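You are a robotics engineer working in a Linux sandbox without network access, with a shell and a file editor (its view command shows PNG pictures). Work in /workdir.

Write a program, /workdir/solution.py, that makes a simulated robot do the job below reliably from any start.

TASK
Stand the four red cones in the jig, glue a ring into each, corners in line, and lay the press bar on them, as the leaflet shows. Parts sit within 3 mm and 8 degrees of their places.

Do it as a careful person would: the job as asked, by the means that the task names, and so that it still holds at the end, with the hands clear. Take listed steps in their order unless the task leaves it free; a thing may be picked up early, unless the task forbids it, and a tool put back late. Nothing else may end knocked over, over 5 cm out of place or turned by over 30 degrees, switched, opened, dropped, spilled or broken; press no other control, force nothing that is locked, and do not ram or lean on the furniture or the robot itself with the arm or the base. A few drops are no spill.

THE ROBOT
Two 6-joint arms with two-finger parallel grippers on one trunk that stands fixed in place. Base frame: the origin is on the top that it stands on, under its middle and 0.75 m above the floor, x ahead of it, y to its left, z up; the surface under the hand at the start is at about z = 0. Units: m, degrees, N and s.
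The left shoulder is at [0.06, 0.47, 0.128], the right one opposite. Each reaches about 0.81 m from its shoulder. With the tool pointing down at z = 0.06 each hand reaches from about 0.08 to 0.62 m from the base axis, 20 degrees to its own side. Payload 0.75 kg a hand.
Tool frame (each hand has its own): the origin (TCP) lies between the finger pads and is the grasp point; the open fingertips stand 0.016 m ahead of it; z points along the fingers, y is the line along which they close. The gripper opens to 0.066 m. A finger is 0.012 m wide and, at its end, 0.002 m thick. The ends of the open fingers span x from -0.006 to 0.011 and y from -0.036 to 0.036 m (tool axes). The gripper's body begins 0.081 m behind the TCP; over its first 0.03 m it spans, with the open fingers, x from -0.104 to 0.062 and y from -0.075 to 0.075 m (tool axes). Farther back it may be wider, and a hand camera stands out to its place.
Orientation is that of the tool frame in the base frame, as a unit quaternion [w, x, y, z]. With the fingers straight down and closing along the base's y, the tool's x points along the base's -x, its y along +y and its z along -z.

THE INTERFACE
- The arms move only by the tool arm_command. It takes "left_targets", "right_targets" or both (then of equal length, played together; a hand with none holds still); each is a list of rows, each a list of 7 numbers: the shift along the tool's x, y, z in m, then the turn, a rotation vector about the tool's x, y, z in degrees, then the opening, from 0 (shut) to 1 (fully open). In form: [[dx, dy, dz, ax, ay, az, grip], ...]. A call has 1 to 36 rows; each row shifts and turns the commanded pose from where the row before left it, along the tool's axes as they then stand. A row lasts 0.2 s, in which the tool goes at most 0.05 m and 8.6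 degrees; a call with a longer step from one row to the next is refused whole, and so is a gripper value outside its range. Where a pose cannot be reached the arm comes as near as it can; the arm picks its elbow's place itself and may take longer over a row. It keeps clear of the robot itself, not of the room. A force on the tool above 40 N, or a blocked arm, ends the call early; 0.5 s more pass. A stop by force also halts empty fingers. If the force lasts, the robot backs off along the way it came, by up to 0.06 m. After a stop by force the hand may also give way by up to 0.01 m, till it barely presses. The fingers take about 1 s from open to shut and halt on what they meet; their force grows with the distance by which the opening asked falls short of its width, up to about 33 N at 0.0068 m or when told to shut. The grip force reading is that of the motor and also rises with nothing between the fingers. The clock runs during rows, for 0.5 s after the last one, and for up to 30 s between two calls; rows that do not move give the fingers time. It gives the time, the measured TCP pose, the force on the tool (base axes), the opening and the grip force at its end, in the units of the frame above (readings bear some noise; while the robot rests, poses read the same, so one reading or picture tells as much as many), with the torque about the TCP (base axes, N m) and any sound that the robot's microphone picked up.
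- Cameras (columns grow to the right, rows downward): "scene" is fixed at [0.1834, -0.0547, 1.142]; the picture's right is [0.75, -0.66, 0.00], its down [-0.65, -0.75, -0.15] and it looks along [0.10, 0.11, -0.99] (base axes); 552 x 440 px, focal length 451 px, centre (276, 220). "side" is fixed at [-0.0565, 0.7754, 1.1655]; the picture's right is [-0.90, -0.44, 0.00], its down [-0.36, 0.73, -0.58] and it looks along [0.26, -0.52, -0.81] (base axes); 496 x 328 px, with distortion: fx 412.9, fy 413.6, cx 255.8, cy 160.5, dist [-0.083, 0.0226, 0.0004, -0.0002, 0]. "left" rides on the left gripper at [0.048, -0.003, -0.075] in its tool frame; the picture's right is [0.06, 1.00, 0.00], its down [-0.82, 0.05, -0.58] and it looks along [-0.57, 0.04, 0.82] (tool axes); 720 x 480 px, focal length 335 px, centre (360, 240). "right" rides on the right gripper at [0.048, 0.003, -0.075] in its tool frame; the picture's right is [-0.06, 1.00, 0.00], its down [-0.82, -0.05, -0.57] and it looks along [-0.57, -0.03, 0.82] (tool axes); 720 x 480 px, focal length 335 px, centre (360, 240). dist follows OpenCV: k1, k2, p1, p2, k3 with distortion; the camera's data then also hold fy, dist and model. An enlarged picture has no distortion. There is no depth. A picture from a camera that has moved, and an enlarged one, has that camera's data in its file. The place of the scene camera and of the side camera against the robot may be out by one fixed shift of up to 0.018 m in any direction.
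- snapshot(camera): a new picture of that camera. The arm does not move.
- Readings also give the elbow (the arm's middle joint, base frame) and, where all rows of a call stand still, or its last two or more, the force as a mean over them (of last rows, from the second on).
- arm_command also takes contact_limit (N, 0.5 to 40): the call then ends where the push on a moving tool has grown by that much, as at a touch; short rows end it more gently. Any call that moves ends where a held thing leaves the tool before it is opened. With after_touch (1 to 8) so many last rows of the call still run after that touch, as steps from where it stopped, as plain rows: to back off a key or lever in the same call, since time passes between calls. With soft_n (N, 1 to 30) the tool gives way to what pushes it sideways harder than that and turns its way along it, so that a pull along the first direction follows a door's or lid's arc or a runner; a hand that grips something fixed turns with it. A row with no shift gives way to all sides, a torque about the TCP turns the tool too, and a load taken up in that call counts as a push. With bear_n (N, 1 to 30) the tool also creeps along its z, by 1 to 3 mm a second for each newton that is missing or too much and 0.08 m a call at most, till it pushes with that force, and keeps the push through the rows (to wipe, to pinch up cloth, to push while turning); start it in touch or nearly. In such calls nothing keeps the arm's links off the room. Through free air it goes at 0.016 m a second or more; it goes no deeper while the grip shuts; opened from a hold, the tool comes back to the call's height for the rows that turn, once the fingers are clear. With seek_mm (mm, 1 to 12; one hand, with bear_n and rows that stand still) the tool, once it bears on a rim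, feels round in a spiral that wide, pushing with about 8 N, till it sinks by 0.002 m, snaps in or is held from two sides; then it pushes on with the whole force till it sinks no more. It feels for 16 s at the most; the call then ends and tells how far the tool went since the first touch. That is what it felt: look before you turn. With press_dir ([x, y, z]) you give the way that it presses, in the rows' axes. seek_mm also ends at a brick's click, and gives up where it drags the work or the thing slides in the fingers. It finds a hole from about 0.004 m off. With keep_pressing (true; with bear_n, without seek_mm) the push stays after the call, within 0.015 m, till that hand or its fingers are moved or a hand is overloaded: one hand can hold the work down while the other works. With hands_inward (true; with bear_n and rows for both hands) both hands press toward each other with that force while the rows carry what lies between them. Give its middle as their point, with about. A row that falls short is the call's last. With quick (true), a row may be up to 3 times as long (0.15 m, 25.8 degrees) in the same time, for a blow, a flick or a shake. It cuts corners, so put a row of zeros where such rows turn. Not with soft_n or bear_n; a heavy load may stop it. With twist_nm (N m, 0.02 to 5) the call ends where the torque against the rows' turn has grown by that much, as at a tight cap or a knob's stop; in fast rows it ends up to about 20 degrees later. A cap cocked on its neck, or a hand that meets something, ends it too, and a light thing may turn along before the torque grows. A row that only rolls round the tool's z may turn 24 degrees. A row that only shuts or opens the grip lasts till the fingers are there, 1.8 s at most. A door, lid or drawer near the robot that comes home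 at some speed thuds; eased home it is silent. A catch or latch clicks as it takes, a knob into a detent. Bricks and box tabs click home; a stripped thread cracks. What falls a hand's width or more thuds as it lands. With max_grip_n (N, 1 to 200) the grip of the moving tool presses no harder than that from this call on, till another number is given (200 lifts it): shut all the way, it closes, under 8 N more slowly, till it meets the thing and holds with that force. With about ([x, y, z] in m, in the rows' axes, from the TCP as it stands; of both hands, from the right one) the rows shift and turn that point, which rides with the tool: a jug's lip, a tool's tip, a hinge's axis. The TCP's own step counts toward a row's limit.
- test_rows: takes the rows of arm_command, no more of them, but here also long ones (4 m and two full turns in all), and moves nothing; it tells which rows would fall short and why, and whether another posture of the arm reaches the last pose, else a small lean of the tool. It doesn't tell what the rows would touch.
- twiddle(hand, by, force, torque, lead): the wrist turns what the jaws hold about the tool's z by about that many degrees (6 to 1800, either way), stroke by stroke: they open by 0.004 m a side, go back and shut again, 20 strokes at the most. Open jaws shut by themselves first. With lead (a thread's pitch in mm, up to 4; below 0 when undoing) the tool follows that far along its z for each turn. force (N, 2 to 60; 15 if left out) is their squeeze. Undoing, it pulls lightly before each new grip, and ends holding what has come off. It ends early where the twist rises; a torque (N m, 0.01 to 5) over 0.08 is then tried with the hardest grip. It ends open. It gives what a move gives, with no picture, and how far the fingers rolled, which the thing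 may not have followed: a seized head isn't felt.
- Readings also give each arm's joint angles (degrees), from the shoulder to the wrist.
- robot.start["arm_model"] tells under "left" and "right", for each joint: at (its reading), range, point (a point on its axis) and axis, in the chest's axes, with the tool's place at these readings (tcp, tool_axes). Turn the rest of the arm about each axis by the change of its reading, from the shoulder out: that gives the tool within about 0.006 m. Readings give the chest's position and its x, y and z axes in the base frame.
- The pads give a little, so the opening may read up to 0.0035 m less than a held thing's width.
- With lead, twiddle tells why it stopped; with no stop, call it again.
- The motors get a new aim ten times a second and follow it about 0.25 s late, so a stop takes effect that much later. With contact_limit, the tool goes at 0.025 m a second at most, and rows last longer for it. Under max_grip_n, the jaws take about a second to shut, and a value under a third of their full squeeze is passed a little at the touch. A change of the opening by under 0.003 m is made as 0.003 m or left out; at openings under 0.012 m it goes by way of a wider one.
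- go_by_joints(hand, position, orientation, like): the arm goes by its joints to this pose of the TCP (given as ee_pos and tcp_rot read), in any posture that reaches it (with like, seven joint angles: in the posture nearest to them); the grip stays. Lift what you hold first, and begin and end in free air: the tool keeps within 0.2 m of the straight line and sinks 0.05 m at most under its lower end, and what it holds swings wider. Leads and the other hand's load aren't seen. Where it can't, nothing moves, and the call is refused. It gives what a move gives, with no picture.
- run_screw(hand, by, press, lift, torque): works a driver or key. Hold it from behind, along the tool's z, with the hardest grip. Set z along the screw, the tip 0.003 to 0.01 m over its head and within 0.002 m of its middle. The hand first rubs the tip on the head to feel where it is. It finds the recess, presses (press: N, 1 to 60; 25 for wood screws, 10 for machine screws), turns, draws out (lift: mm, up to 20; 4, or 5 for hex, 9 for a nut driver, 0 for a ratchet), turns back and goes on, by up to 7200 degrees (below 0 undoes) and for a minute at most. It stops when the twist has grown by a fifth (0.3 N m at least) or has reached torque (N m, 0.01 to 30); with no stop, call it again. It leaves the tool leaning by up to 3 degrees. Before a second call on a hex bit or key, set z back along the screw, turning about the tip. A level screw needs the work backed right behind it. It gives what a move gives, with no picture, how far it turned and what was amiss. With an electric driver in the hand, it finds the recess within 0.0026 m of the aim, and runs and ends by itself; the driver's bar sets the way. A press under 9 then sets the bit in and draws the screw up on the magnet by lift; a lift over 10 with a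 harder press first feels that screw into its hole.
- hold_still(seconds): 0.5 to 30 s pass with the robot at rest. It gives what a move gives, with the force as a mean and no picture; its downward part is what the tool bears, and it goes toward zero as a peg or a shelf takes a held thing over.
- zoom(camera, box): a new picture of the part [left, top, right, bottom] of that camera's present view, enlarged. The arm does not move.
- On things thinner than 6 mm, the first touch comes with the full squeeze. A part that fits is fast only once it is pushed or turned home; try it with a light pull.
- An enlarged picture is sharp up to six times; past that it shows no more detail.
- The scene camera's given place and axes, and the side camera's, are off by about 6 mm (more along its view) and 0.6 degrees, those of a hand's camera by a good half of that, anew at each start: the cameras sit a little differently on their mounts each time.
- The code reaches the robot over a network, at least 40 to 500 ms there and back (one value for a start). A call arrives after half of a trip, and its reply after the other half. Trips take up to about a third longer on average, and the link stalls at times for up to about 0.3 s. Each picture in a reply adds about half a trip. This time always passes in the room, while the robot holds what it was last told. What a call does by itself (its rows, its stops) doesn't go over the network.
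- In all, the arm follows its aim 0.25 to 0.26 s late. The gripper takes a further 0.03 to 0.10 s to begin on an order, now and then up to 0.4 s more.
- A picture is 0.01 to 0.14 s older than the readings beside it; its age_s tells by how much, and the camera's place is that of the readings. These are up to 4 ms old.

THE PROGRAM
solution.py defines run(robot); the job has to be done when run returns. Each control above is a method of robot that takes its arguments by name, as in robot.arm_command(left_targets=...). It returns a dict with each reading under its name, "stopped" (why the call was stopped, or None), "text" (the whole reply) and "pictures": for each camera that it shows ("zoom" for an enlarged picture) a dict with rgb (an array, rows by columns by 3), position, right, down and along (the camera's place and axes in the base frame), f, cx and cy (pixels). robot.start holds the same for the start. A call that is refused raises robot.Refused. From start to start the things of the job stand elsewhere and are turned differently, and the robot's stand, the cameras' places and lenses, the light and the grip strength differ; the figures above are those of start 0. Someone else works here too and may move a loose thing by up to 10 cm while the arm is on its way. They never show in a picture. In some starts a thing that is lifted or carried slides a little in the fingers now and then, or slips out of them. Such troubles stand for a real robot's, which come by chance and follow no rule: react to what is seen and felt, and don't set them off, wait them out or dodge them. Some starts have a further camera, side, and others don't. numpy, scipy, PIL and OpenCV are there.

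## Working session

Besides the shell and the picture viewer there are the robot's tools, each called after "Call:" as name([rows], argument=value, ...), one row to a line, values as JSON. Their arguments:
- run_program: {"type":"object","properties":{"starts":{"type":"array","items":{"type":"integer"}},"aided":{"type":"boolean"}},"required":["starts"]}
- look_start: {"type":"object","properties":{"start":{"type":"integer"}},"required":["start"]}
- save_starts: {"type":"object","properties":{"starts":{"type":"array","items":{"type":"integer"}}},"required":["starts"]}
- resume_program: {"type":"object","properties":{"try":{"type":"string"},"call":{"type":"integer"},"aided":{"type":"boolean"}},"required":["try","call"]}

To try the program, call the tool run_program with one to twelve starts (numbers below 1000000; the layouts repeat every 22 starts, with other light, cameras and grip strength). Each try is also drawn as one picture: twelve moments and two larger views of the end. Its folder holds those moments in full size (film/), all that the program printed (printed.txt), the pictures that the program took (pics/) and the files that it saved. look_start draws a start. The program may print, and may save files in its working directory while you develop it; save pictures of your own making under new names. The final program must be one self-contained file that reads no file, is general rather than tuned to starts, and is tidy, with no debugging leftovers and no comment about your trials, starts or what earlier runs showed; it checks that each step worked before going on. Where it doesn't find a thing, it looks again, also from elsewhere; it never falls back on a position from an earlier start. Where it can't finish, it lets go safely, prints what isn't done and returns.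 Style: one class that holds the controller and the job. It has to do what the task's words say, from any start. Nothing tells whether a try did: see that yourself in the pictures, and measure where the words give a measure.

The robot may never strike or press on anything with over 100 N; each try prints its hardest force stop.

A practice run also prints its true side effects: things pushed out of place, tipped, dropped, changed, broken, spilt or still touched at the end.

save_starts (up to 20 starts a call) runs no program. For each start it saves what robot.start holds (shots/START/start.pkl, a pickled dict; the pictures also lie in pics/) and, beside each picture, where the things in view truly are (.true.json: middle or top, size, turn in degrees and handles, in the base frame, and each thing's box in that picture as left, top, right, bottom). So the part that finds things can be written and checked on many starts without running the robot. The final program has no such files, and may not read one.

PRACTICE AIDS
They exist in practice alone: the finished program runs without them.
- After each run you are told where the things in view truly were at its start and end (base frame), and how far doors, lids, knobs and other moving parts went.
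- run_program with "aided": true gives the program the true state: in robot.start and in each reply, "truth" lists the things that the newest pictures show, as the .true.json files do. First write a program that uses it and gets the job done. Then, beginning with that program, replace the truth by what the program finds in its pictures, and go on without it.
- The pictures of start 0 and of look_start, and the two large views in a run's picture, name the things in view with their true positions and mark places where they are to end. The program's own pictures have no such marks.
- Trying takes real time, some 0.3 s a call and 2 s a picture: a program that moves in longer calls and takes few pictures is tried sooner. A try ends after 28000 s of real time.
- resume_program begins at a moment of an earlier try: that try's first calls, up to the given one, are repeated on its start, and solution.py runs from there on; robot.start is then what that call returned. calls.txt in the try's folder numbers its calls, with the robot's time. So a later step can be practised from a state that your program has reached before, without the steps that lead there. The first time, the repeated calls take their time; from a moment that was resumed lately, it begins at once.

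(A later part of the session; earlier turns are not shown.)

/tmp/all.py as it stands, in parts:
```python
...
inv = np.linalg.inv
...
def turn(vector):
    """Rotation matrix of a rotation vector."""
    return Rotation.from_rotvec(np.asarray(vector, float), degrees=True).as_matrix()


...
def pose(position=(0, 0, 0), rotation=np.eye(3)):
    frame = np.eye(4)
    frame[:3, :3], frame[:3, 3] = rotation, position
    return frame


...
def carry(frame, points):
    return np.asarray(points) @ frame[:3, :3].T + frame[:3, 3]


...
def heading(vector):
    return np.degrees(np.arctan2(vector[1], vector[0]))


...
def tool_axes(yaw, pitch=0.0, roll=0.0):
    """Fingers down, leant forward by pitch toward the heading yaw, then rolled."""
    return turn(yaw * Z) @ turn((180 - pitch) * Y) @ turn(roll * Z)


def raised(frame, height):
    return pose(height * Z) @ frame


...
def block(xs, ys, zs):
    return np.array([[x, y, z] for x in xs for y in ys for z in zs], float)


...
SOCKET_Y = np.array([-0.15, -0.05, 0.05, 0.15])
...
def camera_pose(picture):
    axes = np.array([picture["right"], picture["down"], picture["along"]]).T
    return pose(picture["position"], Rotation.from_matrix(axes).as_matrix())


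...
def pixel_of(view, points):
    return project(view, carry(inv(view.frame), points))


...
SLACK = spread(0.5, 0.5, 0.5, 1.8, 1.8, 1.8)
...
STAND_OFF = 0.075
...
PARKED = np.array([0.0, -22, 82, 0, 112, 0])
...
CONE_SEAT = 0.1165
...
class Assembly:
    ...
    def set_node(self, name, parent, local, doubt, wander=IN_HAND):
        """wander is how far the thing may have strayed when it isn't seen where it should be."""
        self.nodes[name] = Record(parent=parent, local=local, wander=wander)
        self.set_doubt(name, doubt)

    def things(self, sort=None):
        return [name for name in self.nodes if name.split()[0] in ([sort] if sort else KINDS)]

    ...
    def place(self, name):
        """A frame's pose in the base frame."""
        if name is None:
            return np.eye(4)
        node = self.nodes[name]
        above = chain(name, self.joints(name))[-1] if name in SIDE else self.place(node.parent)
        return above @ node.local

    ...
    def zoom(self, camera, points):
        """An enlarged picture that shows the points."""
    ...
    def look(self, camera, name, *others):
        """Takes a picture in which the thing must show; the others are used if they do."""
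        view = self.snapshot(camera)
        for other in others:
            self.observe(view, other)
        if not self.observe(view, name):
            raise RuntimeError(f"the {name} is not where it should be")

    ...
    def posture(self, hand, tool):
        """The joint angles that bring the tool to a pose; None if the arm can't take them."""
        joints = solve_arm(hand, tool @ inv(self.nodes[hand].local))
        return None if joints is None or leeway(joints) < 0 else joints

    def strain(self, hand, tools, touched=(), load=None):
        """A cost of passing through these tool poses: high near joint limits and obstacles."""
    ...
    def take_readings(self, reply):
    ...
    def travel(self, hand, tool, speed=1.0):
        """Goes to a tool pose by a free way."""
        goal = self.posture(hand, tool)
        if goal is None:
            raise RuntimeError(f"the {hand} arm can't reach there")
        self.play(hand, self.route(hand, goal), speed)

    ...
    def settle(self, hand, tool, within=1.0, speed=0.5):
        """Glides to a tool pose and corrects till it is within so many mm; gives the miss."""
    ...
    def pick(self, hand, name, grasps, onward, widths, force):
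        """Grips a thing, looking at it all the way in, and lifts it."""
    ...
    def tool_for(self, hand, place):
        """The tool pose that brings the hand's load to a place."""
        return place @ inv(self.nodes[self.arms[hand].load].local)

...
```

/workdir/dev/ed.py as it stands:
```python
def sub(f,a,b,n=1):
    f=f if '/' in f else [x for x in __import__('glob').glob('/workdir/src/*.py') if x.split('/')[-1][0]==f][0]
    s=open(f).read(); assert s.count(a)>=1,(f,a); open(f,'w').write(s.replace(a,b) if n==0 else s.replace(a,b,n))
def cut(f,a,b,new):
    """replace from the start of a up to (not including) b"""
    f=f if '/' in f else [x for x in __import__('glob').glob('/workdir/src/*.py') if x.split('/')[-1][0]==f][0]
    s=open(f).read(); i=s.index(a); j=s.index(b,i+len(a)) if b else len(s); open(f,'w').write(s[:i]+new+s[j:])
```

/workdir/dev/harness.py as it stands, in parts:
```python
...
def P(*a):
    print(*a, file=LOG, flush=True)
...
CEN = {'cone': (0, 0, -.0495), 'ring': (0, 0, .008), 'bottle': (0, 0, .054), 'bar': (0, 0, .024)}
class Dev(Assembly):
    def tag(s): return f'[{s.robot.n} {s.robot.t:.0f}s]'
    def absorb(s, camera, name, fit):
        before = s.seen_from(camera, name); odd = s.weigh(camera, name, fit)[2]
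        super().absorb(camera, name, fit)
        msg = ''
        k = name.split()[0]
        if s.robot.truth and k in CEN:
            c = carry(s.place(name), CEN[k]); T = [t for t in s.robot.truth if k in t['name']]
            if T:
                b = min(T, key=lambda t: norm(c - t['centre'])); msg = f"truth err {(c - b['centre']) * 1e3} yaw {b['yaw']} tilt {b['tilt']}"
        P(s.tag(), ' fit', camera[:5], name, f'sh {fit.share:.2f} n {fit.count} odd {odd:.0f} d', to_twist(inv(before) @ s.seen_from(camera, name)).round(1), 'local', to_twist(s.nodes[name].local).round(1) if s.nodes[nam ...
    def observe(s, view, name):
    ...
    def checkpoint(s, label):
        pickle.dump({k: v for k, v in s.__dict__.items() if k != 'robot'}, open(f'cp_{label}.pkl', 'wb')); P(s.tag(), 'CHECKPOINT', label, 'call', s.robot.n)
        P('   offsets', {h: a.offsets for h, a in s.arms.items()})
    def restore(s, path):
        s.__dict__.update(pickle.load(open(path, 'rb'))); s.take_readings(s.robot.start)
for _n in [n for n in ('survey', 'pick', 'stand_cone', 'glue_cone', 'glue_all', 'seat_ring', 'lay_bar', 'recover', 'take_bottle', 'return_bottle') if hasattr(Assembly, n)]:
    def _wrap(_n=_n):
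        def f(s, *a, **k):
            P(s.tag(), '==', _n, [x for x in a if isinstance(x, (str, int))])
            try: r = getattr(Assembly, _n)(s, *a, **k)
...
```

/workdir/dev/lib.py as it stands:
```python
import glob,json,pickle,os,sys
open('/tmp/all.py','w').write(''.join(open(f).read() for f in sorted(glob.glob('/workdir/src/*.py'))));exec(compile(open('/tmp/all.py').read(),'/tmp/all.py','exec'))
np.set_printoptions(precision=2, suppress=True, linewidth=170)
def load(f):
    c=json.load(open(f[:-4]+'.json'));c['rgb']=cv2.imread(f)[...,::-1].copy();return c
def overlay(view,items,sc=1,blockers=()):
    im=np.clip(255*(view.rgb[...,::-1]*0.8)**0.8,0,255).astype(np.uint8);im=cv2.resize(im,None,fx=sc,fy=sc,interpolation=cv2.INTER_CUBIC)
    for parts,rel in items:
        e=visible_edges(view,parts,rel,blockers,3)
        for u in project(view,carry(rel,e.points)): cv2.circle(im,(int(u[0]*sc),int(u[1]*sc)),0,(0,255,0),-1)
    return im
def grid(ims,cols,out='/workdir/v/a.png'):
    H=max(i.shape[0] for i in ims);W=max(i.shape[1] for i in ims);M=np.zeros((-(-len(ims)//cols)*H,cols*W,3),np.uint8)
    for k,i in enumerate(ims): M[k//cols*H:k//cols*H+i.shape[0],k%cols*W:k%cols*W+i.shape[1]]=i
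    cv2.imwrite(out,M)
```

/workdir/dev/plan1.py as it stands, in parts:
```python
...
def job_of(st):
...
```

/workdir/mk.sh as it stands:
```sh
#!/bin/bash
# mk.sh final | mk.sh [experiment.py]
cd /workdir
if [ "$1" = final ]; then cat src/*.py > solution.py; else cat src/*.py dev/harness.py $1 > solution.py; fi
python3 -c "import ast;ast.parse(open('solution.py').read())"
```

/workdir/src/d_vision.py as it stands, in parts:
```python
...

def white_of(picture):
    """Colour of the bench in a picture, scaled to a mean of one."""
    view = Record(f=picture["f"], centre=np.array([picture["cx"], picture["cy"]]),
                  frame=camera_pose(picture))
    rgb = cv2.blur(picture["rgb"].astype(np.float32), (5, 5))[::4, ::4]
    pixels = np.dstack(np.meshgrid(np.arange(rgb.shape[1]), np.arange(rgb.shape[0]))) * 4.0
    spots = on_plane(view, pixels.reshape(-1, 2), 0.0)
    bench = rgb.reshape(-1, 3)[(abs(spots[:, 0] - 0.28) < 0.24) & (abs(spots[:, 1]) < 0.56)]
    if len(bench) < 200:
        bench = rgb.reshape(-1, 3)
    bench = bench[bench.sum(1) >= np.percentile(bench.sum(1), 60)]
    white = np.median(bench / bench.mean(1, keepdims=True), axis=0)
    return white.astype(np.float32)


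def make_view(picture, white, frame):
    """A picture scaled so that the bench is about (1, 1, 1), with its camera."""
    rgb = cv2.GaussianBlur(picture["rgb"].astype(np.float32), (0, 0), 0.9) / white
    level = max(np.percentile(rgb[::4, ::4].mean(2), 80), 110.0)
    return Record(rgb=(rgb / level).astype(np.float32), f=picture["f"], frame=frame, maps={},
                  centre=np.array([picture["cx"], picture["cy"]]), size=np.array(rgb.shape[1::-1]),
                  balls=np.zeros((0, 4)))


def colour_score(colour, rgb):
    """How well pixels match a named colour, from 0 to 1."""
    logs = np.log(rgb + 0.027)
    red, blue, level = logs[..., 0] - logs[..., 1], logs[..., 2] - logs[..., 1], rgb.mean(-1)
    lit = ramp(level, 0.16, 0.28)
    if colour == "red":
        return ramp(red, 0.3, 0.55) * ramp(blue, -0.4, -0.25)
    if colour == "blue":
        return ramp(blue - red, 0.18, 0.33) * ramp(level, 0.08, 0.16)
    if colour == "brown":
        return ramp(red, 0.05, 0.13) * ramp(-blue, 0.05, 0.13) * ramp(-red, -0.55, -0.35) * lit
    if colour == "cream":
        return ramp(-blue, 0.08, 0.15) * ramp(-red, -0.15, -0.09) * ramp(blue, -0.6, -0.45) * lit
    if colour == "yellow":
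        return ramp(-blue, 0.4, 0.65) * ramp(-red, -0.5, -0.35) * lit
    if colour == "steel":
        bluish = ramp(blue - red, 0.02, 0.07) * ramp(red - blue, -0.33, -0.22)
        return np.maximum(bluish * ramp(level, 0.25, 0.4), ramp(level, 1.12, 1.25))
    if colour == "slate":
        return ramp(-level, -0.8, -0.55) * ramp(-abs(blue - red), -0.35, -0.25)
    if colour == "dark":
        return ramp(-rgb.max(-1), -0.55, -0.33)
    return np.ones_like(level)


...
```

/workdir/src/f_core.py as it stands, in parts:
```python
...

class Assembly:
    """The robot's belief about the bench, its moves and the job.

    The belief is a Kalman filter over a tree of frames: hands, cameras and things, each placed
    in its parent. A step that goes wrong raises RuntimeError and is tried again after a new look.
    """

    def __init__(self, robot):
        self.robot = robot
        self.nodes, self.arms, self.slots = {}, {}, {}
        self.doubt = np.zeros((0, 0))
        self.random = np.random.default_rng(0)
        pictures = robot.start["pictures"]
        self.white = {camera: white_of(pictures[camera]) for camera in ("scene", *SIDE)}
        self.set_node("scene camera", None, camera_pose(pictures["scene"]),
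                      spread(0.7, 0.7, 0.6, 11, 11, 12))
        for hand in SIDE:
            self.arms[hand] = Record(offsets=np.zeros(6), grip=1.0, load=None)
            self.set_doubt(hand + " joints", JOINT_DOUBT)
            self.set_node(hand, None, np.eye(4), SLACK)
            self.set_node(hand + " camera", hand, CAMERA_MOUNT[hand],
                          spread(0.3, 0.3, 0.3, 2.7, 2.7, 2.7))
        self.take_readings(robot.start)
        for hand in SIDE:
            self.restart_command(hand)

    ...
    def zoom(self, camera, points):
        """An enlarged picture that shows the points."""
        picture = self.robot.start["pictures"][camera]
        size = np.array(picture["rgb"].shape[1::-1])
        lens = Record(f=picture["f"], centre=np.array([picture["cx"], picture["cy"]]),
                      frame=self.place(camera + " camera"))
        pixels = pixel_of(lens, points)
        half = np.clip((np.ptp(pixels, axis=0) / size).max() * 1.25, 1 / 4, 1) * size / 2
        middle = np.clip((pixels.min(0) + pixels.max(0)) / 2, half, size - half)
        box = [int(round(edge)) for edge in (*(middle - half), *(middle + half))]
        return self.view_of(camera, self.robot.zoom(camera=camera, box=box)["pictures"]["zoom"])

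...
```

View /workdir/v/a.png

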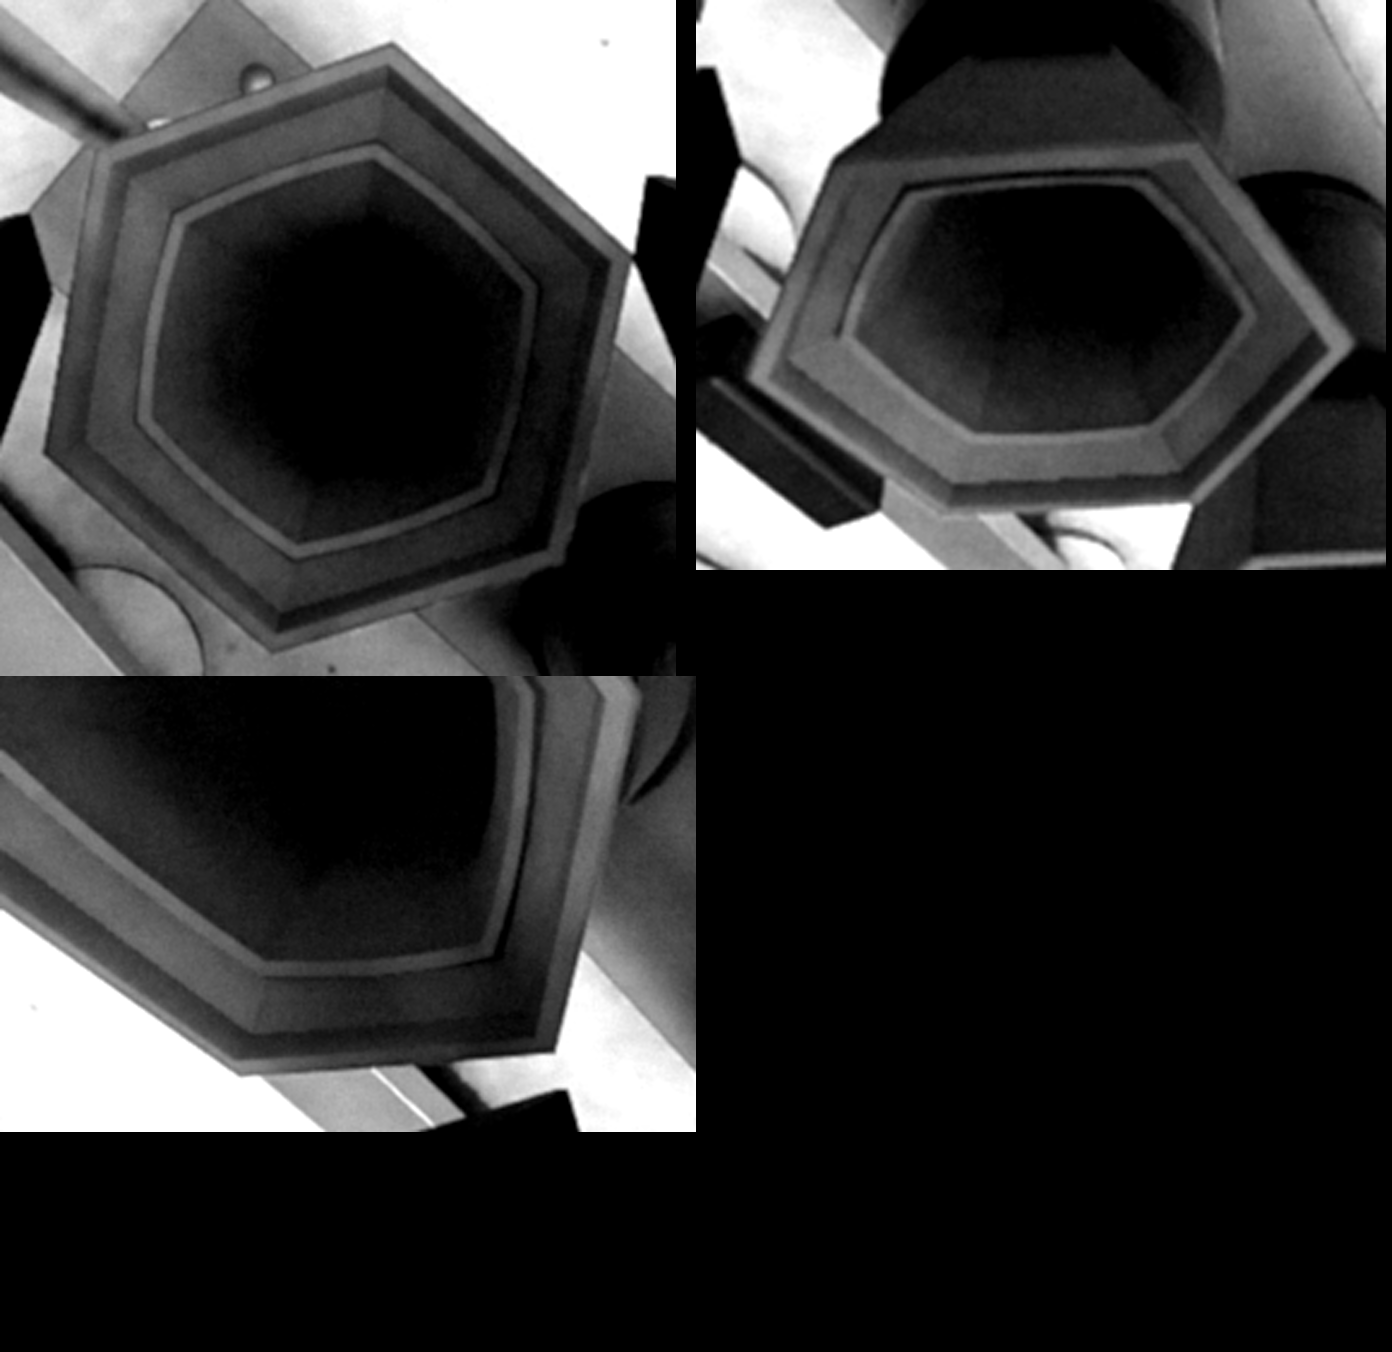

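```bash
cd /workdir && cat > dev/plan2.py <<'E'
exec(open('/workdir/dev/plan1.py').read().split("if __name__")[0])
def seated(st):
    J=job_of(st)
    for k,n in enumerate(J.things('cone')): J.set_node(n,'jig',pose((0,SOCKET_Y[k],CONE_SEAT)),SLACK)
    return J
if __name__=='__main__':
  for st in map(int,sys.argv[1:]):
    J=seated(st);B=J.place('bottle');print(st,J.place('jig')[:2,3],B[:2,3],round(heading(B[:,0])))
    for p in (50,60,68):
        out=[]
        for hd in (0,180,90,-90):
          for roll in (0,180):
            g=pose((0,0,.045),tool_axes(hd,p,roll))@pose((-.004,0,-.006));T=B@g
            c=J.strain('right',[T@pose(-STAND_OFF*Z),T,raised(T,.03)],('bottle','bench'))
            if c<np.inf: out.append(f'h{hd} r{roll} c{c:.0f}')
        print('  p',p,out)
    if st not in (0,9,15,18): continue
    for p,roll in ((60,0),(68,0),(60,180)):
        g=pose((0,0,.045),tool_axes(0,p,roll))@pose((-.004,0,-.006))
        for sock in range(4):
            out=[]
            for tilt in (30,45,55,65,75):
                best=(np.inf,)
                for az in range(0,360,30):
                  for sp in range(0,360,30):
                    R=tool_axes(az,tilt,sp);tip=carry(J.place('jig'),[.029*np.cos(np.radians(az)),SOCKET_Y[sock]+.029*np.sin(np.radians(az)),CONE_SEAT-.004])
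                    T=pose(tip,R)@pose(-.108*Z)@g
                    if T[2,2]>.2: continue
                    c=J.strain('right',[T],(f'cone {sock+1}',),('bottle',inv(g)))
                    if c<best[0]: best=(round(c),az,sp)
                out.append(f'{tilt}:{best}')
            print('    p',p,'r',roll,'s',sock,*out)
E
time python3 dev/plan2.py $(seq 0 21)
```

```text
0 [ 0.28 -0.02] [ 0.35 -0.29] -110
  p 50 ['h180 r0 c0', 'h180 r180 c17', 'h-90 r0 c78']
  p 60 ['h180 r0 c8', 'h180 r180 c107']
  p 68 ['h180 r0 c66']
    p 60 r 0 s 0 30:(10, 180, 0) 45:(26, 210, 30) 55:(32, 180, 30) 65:(63, 180, 30) 75:(76, 240, 60)
    p 60 r 0 s 1 30:(1, 180, 0) 45:(0, 150, 0) 55:(0, 180, 0) 65:(7, 180, 0) 75:(27, 180, 0)
    p 60 r 0 s 2 30:(8, 210, 0) 45:(0, 180, 0) 55:(0, 180, 0) 65:(7, 180, 0) 75:(27, 180, 0)
    p 60 r 0 s 3 30:(9, 210, 0) 45:(33, 210, 0) 55:(32, 180, 330) 65:(63, 180, 330) 75:(91, 210, 0)
    p 68 r 0 s 0 30:(1, 150, 0) 45:(1, 180, 30) 55:(7, 270, 330) 65:(33, 270, 330) 75:(57, 270, 60)
    p 68 r 0 s 1 30:(0, 180, 0) 45:(0, 150, 0) 55:(1, 330, 0) 65:(4, 180, 0) 75:(18, 180, 0)
    p 68 r 0 s 2 30:(0, 210, 0) 45:(0, 180, 0) 55:(1, 330, 0) 65:(4, 180, 0) 75:(18, 180, 0)
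    p 68 r 0 s 3 30:(1, 210, 0) 45:(1, 180, 330) 55:(19, 180, 330) 65:(58, 180, 330) 75:(70, 300, 30)
    p 60 r 180 s 0 30:(9, 180, 0) 45:(22, 180, 30) 55:(39, 180, 30) 65:(55, 120, 0) 75:(72, 270, 60)
    p 60 r 180 s 1 30:(0, 180, 0) 45:(0, 180, 0) 55:(4, 180, 0) 65:(9, 180, 0) 75:(27, 180, 0)
    p 60 r 180 s 2 30:(17, 180, 0) 45:(0, 180, 0) 55:(4, 180, 0) 65:(9, 180, 0) 75:(27, 180, 0)
    p 60 r 180 s 3 30:(20, 210, 0) 45:(22, 180, 330) 55:(39, 180, 330) 65:(53, 300, 0) 75:(75, 240, 0)
1 [ 0.28 -0.07] [ 0.39 -0.35] -95
  p 50 ['h0 r0 c157', 'h180 r0 c1', 'h180 r180 c1']
  p 60 ['h180 r0 c1', 'h180 r180 c88']
  p 68 ['h180 r0 c5']
2 [ 0.28 -0.02] [ 0.43 -0.33] -107
  p 50 ['h0 r0 c110', 'h180 r0 c0', 'h180 r180 c0', 'h90 r0 c40', 'h90 r180 c122']
  p 60 ['h180 r0 c0', 'h180 r180 c87', 'h90 r0 c278']
  p 68 ['h180 r0 c5']
3 [ 0.28 -0.02] [ 0.35 -0.31] -92
  p 50 ['h180 r0 c0', 'h180 r180 c16']
  p 60 ['h180 r0 c7', 'h180 r180 c121']
  p 68 ['h180 r0 c113']
4 [ 0.28 -0.02] [ 0.45 -0.33] -122
  p 50 ['h180 r0 c0', 'h180 r180 c16']
  p 60 ['h180 r0 c0']
  p 68 ['h180 r0 c11']
5 [ 0.28 -0.02] [ 0.4  -0.27] -92
  p 50 ['h0 r0 c215', 'h180 r0 c0', 'h180 r180 c16']
  p 60 ['h180 r0 c8', 'h180 r180 c210']
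  p 68 ['h180 r0 c107']
6 [ 0.28 -0.07] [ 0.54 -0.29] -105
  p 50 ['h90 r0 c0']
  p 60 []
  p 68 []
7 [ 0.23 -0.02] [ 0.47 -0.22] -53
  p 50 ['h0 r0 c29', 'h0 r180 c159']
  p 60 ['h0 r0 c58']
  p 68 []
8 [ 0.28 -0.02] [ 0.36 -0.34] -78
  p 50 ['h180 r0 c0', 'h180 r180 c0']
  p 60 ['h180 r0 c0', 'h180 r180 c87']
  p 68 ['h180 r0 c35']
9 [ 0.23 -0.07] [ 0.38 -0.36] -117
  p 50 ['h0 r0 c90', 'h180 r0 c0', 'h180 r180 c16']
  p 60 ['h180 r0 c4']
  p 68 ['h180 r0 c31']
    p 60 r 0 s 0 30:(11, 180, 0) 45:(26, 210, 30) 55:(32, 180, 30) 65:(64, 180, 30) 75:(76, 240, 60)
    p 60 r 0 s 1 30:(1, 180, 0) 45:(0, 180, 0) 55:(0, 180, 0) 65:(7, 180, 0) 75:(27, 0, 0)
    p 60 r 0 s 2 30:(8, 210, 0) 45:(0, 210, 0) 55:(6, 210, 0) 65:(7, 180, 0) 75:(27, 180, 0)
    p 60 r 0 s 3 30:(78, 240, 30) 45:(38, 330, 0) 55:(35, 0, 30) 65:(64, 180, 330) 75:(91, 210, 0)
    p 68 r 0 s 0 30:(3, 210, 30) 45:(1, 180, 30) 55:(7, 270, 330) 65:(33, 270, 330) 75:(61, 240, 300)
    p 68 r 0 s 1 30:(0, 180, 0) 45:(0, 150, 0) 55:(1, 330, 0) 65:(4, 0, 0) 75:(18, 0, 0)
    p 68 r 0 s 2 30:(0, 210, 0) 45:(0, 210, 0) 55:(1, 330, 0) 65:(4, 180, 0) 75:(18, 0, 0)
    p 68 r 0 s 3 30:(11, 330, 0) 45:(3, 0, 30) 55:(19, 0, 30) 65:(58, 0, 30) 75:(70, 300, 0)
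    p 60 r 180 s 0 30:(10, 180, 0) 45:(22, 180, 30) 55:(39, 180, 30) 65:(53, 120, 0) 75:(72, 240, 60)
    p 60 r 180 s 1 30:(0, 180, 0) 45:(0, 180, 0) 55:(4, 180, 0) 65:(9, 180, 0) 75:(27, 0, 0)
    p 60 r 180 s 2 30:(20, 210, 0) 45:(13, 330, 0) 55:(35, 330, 0) 65:(9, 180, 0) 75:(27, 180, 0)
    p 60 r 180 s 3 30:(35, 300, 330) 45:(34, 0, 30) 55:(40, 0, 30) 65:(53, 300, 0) 75:(75, 300, 0)
10 [ 0.28 -0.02] [ 0.4  -0.35] -104
  p 50 ['h0 r0 c40', 'h0 r180 c99', 'h180 r0 c0', 'h180 r180 c0']
  p 60 ['h180 r0 c0', 'h180 r180 c87']
  p 68 ['h180 r0 c47']
11 [ 0.28 -0.02] [ 0.36 -0.27] -108
  p 50 ['h180 r0 c0', 'h180 r180 c17', 'h-90 r0 c122']
  p 60 ['h180 r0 c8']
  p 68 ['h180 r0 c42']
12 [ 0.23 -0.07] [ 0.48 -0.29] -106
  p 50 ['h90 r0 c0']
  p 60 []
  p 68 []
13 [ 0.28 -0.07] [ 0.41 -0.4 ] -80
  p 50 ['h0 r0 c24', 'h0 r180 c112', 'h180 r0 c2', 'h180 r180 c2']
  p 60 ['h180 r0 c5', 'h180 r180 c95']
  p 68 ['h180 r0 c77']
14 [ 0.23 -0.07] [ 0.41 -0.3 ] -96
  p 50 ['h0 r0 c94', 'h0 r180 c114', 'h180 r0 c21', 'h180 r180 c53']
  p 60 ['h180 r0 c29']
  p 68 ['h180 r0 c138']
15 [0.23 0.03] [ 0.37 -0.25] -70
  p 50 ['h0 r0 c139', 'h180 r0 c0', 'h180 r180 c16', 'h90 r0 c81', 'h90 r180 c88']
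  p 60 ['h180 r0 c2', 'h90 r0 c82']
  p 68 ['h180 r0 c29']
    p 60 r 0 s 0 30:(11, 180, 0) 45:(26, 210, 30) 55:(32, 180, 30) 65:(64, 180, 30) 75:(76, 240, 60)
    p 60 r 0 s 1 30:(8, 210, 0) 45:(0, 210, 0) 55:(6, 210, 0) 65:(7, 180, 0) 75:(27, 180, 0)
    p 60 r 0 s 2 30:(76, 240, 30) 45:(5, 330, 0) 55:(6, 210, 0) 65:(7, 180, 0) 75:(27, 180, 0)
    p 60 r 0 s 3 30:(132, 240, 30) 45:(96, 210, 0) 55:(63, 180, 330) 65:(64, 180, 330) 75:(118, 240, 0)
    p 68 r 0 s 0 30:(3, 210, 30) 45:(5, 210, 30) 55:(7, 270, 330) 65:(33, 270, 330) 75:(57, 270, 60)
    p 68 r 0 s 1 30:(0, 210, 0) 45:(0, 210, 0) 55:(1, 330, 0) 65:(4, 180, 0) 75:(18, 0, 0)
    p 68 r 0 s 2 30:(10, 330, 0) 45:(1, 330, 0) 55:(1, 330, 0) 65:(4, 180, 0) 75:(18, 180, 0)
    p 68 r 0 s 3 30:(102, 210, 330) 45:(47, 180, 330) 55:(19, 180, 330) 65:(58, 180, 330) 75:(70, 300, 30)
    p 60 r 180 s 0 30:(10, 180, 0) 45:(33, 210, 30) 55:(39, 180, 30) 65:(63, 270, 60) 75:(72, 270, 60)
    p 60 r 180 s 1 30:(20, 210, 0) 45:(13, 330, 0) 55:(35, 330, 0) 65:(9, 180, 0) 75:(27, 180, 0)
    p 60 r 180 s 2 30:(33, 300, 330) 45:(16, 330, 0) 55:(35, 210, 0) 65:(9, 180, 0) 75:(27, 180, 0)
    p 60 r 180 s 3 30:(134, 330, 30) 45:(99, 210, 0) 55:(53, 180, 330) 65:(53, 240, 0) 75:(75, 240, 0)
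16 [ 0.28 -0.02] [ 0.35 -0.37] -127
  p 50 ['h0 r0 c80', 'h0 r180 c144', 'h180 r0 c3', 'h180 r180 c10', 'h-90 r0 c13', 'h-90 r180 c12']
  p 60 ['h180 r0 c27', 'h180 r180 c129', 'h-90 r0 c48', 'h-90 r180 c133']
  p 68 ['h180 r0 c168', 'h-90 r0 c106']
17 [ 0.28 -0.02] [ 0.44 -0.28] -89
  p 50 ['h0 r0 c53', 'h0 r180 c115', 'h180 r0 c0', 'h180 r180 c0', 'h90 r0 c168']
  p 60 ['h180 r0 c0', 'h180 r180 c88']
  p 68 ['h180 r0 c8']
18 [ 0.18 -0.07] [ 0.34 -0.37] -99
  p 50 ['h0 r0 c10', 'h0 r180 c71', 'h180 r0 c7', 'h180 r180 c7', 'h90 r0 c91', 'h90 r180 c186']
  p 60 ['h0 r0 c52', 'h180 r0 c5', 'h180 r180 c92']
  p 68 ['h0 r0 c120', 'h180 r0 c29']
    p 60 r 0 s 0 30:(11, 180, 0) 45:(26, 210, 30) 55:(32, 180, 30) 65:(64, 180, 30) 75:(76, 240, 60)
    p 60 r 0 s 1 30:(1, 180, 0) 45:(0, 180, 0) 55:(0, 180, 0) 65:(7, 180, 0) 75:(27, 0, 0)
    p 60 r 0 s 2 30:(9, 210, 0) 45:(0, 210, 0) 55:(6, 210, 0) 65:(10, 0, 0) 75:(27, 0, 0)
    p 60 r 0 s 3 30:(38, 330, 0) 45:(33, 330, 0) 55:(32, 0, 30) 65:(64, 0, 30) 75:(91, 330, 0)
    p 68 r 0 s 0 30:(3, 210, 30) 45:(2, 180, 30) 55:(7, 270, 330) 65:(33, 270, 330) 75:(61, 240, 300)
    p 68 r 0 s 1 30:(0, 180, 0) 45:(0, 180, 0) 55:(1, 330, 0) 65:(4, 0, 0) 75:(18, 0, 0)
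    p 68 r 0 s 2 30:(0, 210, 0) 45:(0, 210, 0) 55:(1, 330, 0) 65:(4, 0, 0) 75:(18, 0, 0)
    p 68 r 0 s 3 30:(1, 330, 0) 45:(1, 0, 30) 55:(19, 0, 30) 65:(58, 0, 30) 75:(70, 300, 0)
    p 60 r 180 s 0 30:(10, 180, 0) 45:(26, 180, 30) 55:(39, 180, 30) 65:(57, 120, 0) 75:(72, 240, 60)
    p 60 r 180 s 1 30:(0, 180, 0) 45:(0, 180, 0) 55:(4, 180, 0) 65:(9, 180, 0) 75:(27, 0, 0)
    p 60 r 180 s 2 30:(20, 330, 0) 45:(13, 330, 0) 55:(35, 330, 0) 65:(12, 0, 0) 75:(27, 0, 0)
    p 60 r 180 s 3 30:(20, 330, 0) 45:(22, 0, 30) 55:(39, 0, 30) 65:(53, 300, 0) 75:(75, 300, 0)
19 [ 0.28 -0.02] [ 0.36 -0.32] -107
  p 50 ['h0 r0 c126', 'h0 r180 c199', 'h180 r0 c0', 'h180 r180 c16', 'h-90 r0 c121']
  p 60 ['h180 r0 c0', 'h180 r180 c107']
  p 68 ['h180 r0 c26']
20 [ 0.28 -0.02] [ 0.44 -0.34] -67
  p 50 ['h0 r0 c10', 'h0 r180 c152', 'h180 r0 c0', 'h180 r180 c0']
  p 60 ['h0 r0 c184', 'h180 r0 c0', 'h180 r180 c87']
  p 68 ['h180 r0 c8']
21 [ 0.28 -0.07] [ 0.48 -0.34] -94
  p 50 ['h180 r0 c118', 'h180 r180 c70', 'h90 r0 c34']
  p 60 ['h180 r0 c35', 'h180 r180 c104']
  p 68 ['h180 r0 c19']
real	0m16.138s
user	0m16.039s
sys	0m0.161s
```

```bash
cd /workdir && python3 - <<'E'
exec(open('/workdir/dev/ed.py').read())
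sub('f','''class Assembly:''','''def bottle_grasps():
    """From the side and as level as may be, best across the flat faces."""
    return [(60 * abs(np.sin(np.radians(2 * yaw))) + 50 * abs(np.sin(np.radians(yaw))) + 4 * (68 - slant),
             pose((0, 0, 0.043), tool_axes(yaw, slant)) @ pose((-0.004, 0, -0.004)))
            for yaw, slant in itertools.product(range(0, 360, 15), (52, 60, 68))]


class Assembly:''')
E
cat > dev/x2.py <<'E'
def dab_goal(job, cone, tilts):
    grasp = inv(job.nodes['bottle'].local); best = (np.inf,)
    for tilt, az, sp in itertools.product(tilts, range(0, 360, 30), range(-60, 61, 20)):
        R = tool_axes(az, tilt, sp); tip = job.place(cone)[:3, 3] + turn(az * Z) @ [.029, 0, -.004]
        B = pose(tip, R) @ pose(-.108 * Z)
        c = job.strain('right', [raised(B, h) @ grasp for h in (.03, 0)], (cone,), ('bottle', inv(grasp)))
        if c < np.inf:
            c += .15 * abs(job.posture('right', B @ grasp) - PARKED).sum() + (20 if az % 60 else 0)
            if c < best[0]: best = (c, tilt, az, sp)
    P('dab', best); return best[1:]
def tipz(job, cone):
    return carry(inv(pose(job.place(cone)[:3, 3])) @ job.place('bottle'), [0, 0, .108]) * 1e3
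def main(job):
    job.restore('/workdir/runs/013_start4/cp_cones.pkl')
    job.pick('right', 'bottle', bottle_grasps(), lambda g: 0, (.015, .04), 8)
    job.checkpoint('bottle')
    cone = 'cone 2'
    tilt, az, sp = dab_goal(job, cone, (35,))
    def at(h):
        return job.tool_for('right', pose(job.place(cone)[:3, 3] + turn(az * Z) @ [.029, 0, -.004 + h], tool_axes(az, tilt, sp)) @ pose(-.108 * Z))
    job.travel('right', at(.03), .7)
    job.look('right', 'bottle', 'jig', cone)
    job.travel('left', pose(job.place(cone)[:3, 3] + [0.03, .07, .06], tool_axes(-115, 0)))
    job.look('left', cone, 'jig', 'bottle')
    job.checkpoint('hover')
    def pic():
        tip = carry(job.place('bottle'), [0, 0, .108])
        for cam in ('left', 'right'):
            v = job.zoom(cam, tip + block((-.01, .01), (-.01, .01), (-.01, .0)))
            cv2.imwrite(f'z{job.robot.n:03d}_{cam}.jpg', np.clip(v.rgb[..., ::-1] * 255, 0, 255))
    for h in (.012, .004, 0, -.003, -.006, .015):
        job.settle('right', at(h), 1.5 if h > 0 else 10)
        job.look('right', 'bottle', 'jig', cone)
        P('TIP', h, tipz(job, cone), job.robot.robot.hold_still(seconds=.5)['right_wrist_force']); job.robot.n += 1
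        pic()
E
./mk.sh dev/x2.py
```

```text
(no output)
```

Call:
resume_program(try="013_start4", call=111, aided=true)

```text
start 4: the program crashed; ended at 223 s after 0 calls; force stops 0; side effects: none; picture: runs/014_start4/film.png
truly, at the start (base frame, m): red cone middle [0.27, 0.284, 0.018], turned 95.0 degrees; cream ring middle [0.13, -0.001, 0.008], turned -94.0 degrees; red cone middle [0.27, 0.396, 0.018], turned 86.0 degrees; cream ring middle [0.151, -0.349, 0.008], turned 12.0 degrees; red cone middle [0.4, 0.286, 0.018], turned 84.0 degrees; cream ring middle [0.25, -0.361, 0.008], turned 41.0 degrees; red cone middle [0.4, 0.394, 0.018], turned 93.0 degrees; cream ring middle [0.337, -0.492, 0.008], turned 22.0 degrees; press bar middle [0.412, -0.024, 0.024], turned -96.0 degrees; gel glue bottle middle [0.447, -0.332, 0.054], turned -122.0 degrees
truly, at the end (base frame, m): red cone middle [0.283, 0.12, 0.067], turned 90.0 degrees; cream ring middle [0.13, -0.001, 0.008], turned -94.0 degrees; red cone middle [0.283, 0.02, 0.067], turned 91.0 degrees; cream ring middle [0.151, -0.349, 0.008], turned 12.0 degrees; red cone middle [0.283, -0.08, 0.067], turned -30.0 degrees; cream ring middle [0.25, -0.361, 0.008], turned 41.0 degrees; red cone middle [0.283, -0.18, 0.067], turned 31.0 degrees; cream ring middle [0.337, -0.492, 0.008], turned 22.0 degrees; press bar middle [0.412, -0.024, 0.024], turned -96.0 degrees; gel glue bottle middle [0.447, -0.332, 0.054], turned -122.0 degrees
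Traceback (most recent call last):
  File "solution.py", line 1312, in run
    job = Dev(Counting(robot))
  File "solution.py", line 672, in __init__
    self.white = {camera: white_of(pictures[camera]) for camera in ("scene", *SIDE)}
                                   ~~~~~~~~^^^^^^^^
KeyError: 'scene'
```

```bash
cd /workdir && python3 - <<'E'
exec(open('/workdir/dev/ed.py').read())
h='/workdir/dev/harness.py'
sub(h,"class Dev(Assembly):\n","""class Dev(Assembly):
    def __init__(s, robot):
        s.robot = robot
        if 'scene' in robot.start.get('pictures', {}) and robot.start.get('time_s', 1) < .5: super().__init__(robot)
""")
sub(h,"s.__dict__.update(pickle.load(open(path, 'rb'))); s.take_readings(s.robot.start)","""s.__dict__.update(pickle.load(open(path, 'rb')))
        st = path.split('_start')[1].split('/')[0]
        s.robot.start = {**s.robot.start, 'pictures': {c: {**__import__('json').load(open(f'{os.path.dirname(path)}/pics/000_{c}.json')), 'rgb': cv2.imread(f'{os.path.dirname(path)}/pics/000_{c}.png')} for c in ('scene', 'left', 'right')}} if not hasattr(s, 'lenses') else s.robot.start
        if not hasattr(s, 'lenses'): s.lenses = {c: lens_of(p) for c, p in s.robot.start['pictures'].items()}
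        if 'left_ee_pos' in s.robot.start: s.take_readings(s.robot.start)""")
sub('d','''def white_of(picture):
    """Colour of the bench in a picture, scaled to a mean of one."""
    view = Record(f=picture["f"], centre=np.array([picture["cx"], picture["cy"]]),
                  frame=camera_pose(picture))
''','''def lens_of(picture):
    return dict(f=picture["f"], centre=np.array([picture["cx"], picture["cy"]]),
                size=np.array(picture["rgb"].shape[1::-1]))


def white_of(picture):
    """Colour of the bench in a picture, scaled to a mean of one."""
    view = Record(frame=camera_pose(picture), **lens_of(picture))
''')
cut('d','    return Record(rgb=(rgb / level)','def colour_score','''    return Record(rgb=(rgb / level).astype(np.float32), frame=frame, maps={},
                  balls=np.zeros((0, 4)), **lens_of(picture))


''')
cut('f','        picture = self.robot.start["pictures"][camera]\n','        half = np.clip','''        lens = Record(frame=self.place(camera + " camera"), **self.lenses[camera])
        pixels, size = pixel_of(lens, points), lens.size
''')
sub('f','''        self.set_node("scene camera"''','''        self.lenses = {camera: lens_of(pictures[camera]) for camera in self.white}
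        self.set_node("scene camera"''')
E
./mk.sh dev/x2.py
```

```text
(no output)
```

Call:
resume_program(try="013_start4", call=111, aided=true)

```text
start 4: the program ran to its end; ended at 316 s after 54 calls; force stops 0; side effects: gel glue is still touched; picture: runs/015_start4/film.png
truly, at the start (base frame, m): red cone middle [0.27, 0.284, 0.018], turned 95.0 degrees; cream ring middle [0.13, -0.001, 0.008], turned -94.0 degrees; red cone middle [0.27, 0.396, 0.018], turned 86.0 degrees; cream ring middle [0.151, -0.349, 0.008], turned 12.0 degrees; red cone middle [0.4, 0.286, 0.018], turned 84.0 degrees; cream ring middle [0.25, -0.361, 0.008], turned 41.0 degrees; red cone middle [0.4, 0.394, 0.018], turned 93.0 degrees; cream ring middle [0.337, -0.492, 0.008], turned 22.0 degrees; press bar middle [0.412, -0.024, 0.024], turned -96.0 degrees; gel glue bottle middle [0.447, -0.332, 0.054], turned -122.0 degrees
truly, at the end (base frame, m): red cone middle [0.283, 0.12, 0.067], turned 90.0 degrees; cream ring middle [0.13, -0.001, 0.008], turned -94.0 degrees; red cone middle [0.283, 0.02, 0.067], turned 91.0 degrees; cream ring middle [0.151, -0.349, 0.008], turned 12.0 degrees; red cone middle [0.283, -0.08, 0.067], turned -30.0 degrees; cream ring middle [0.25, -0.361, 0.008], turned 41.0 degrees; red cone middle [0.283, -0.18, 0.067], turned 31.0 degrees; cream ring middle [0.337, -0.492, 0.008], turned 22.0 degrees; press bar middle [0.412, -0.024, 0.024], turned -96.0 degrees; gel glue bottle middle [0.29, -0.081, 0.169], turned 180.0 degrees; leaflet middle [0.628, 0.013, 0.133], turned -89.0 degrees
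[ WARN:0@77.848] global loadsave.cpp:1063 imwrite_ Unsupported depth image for selected encoder is fallbacked to CV_8U.
```

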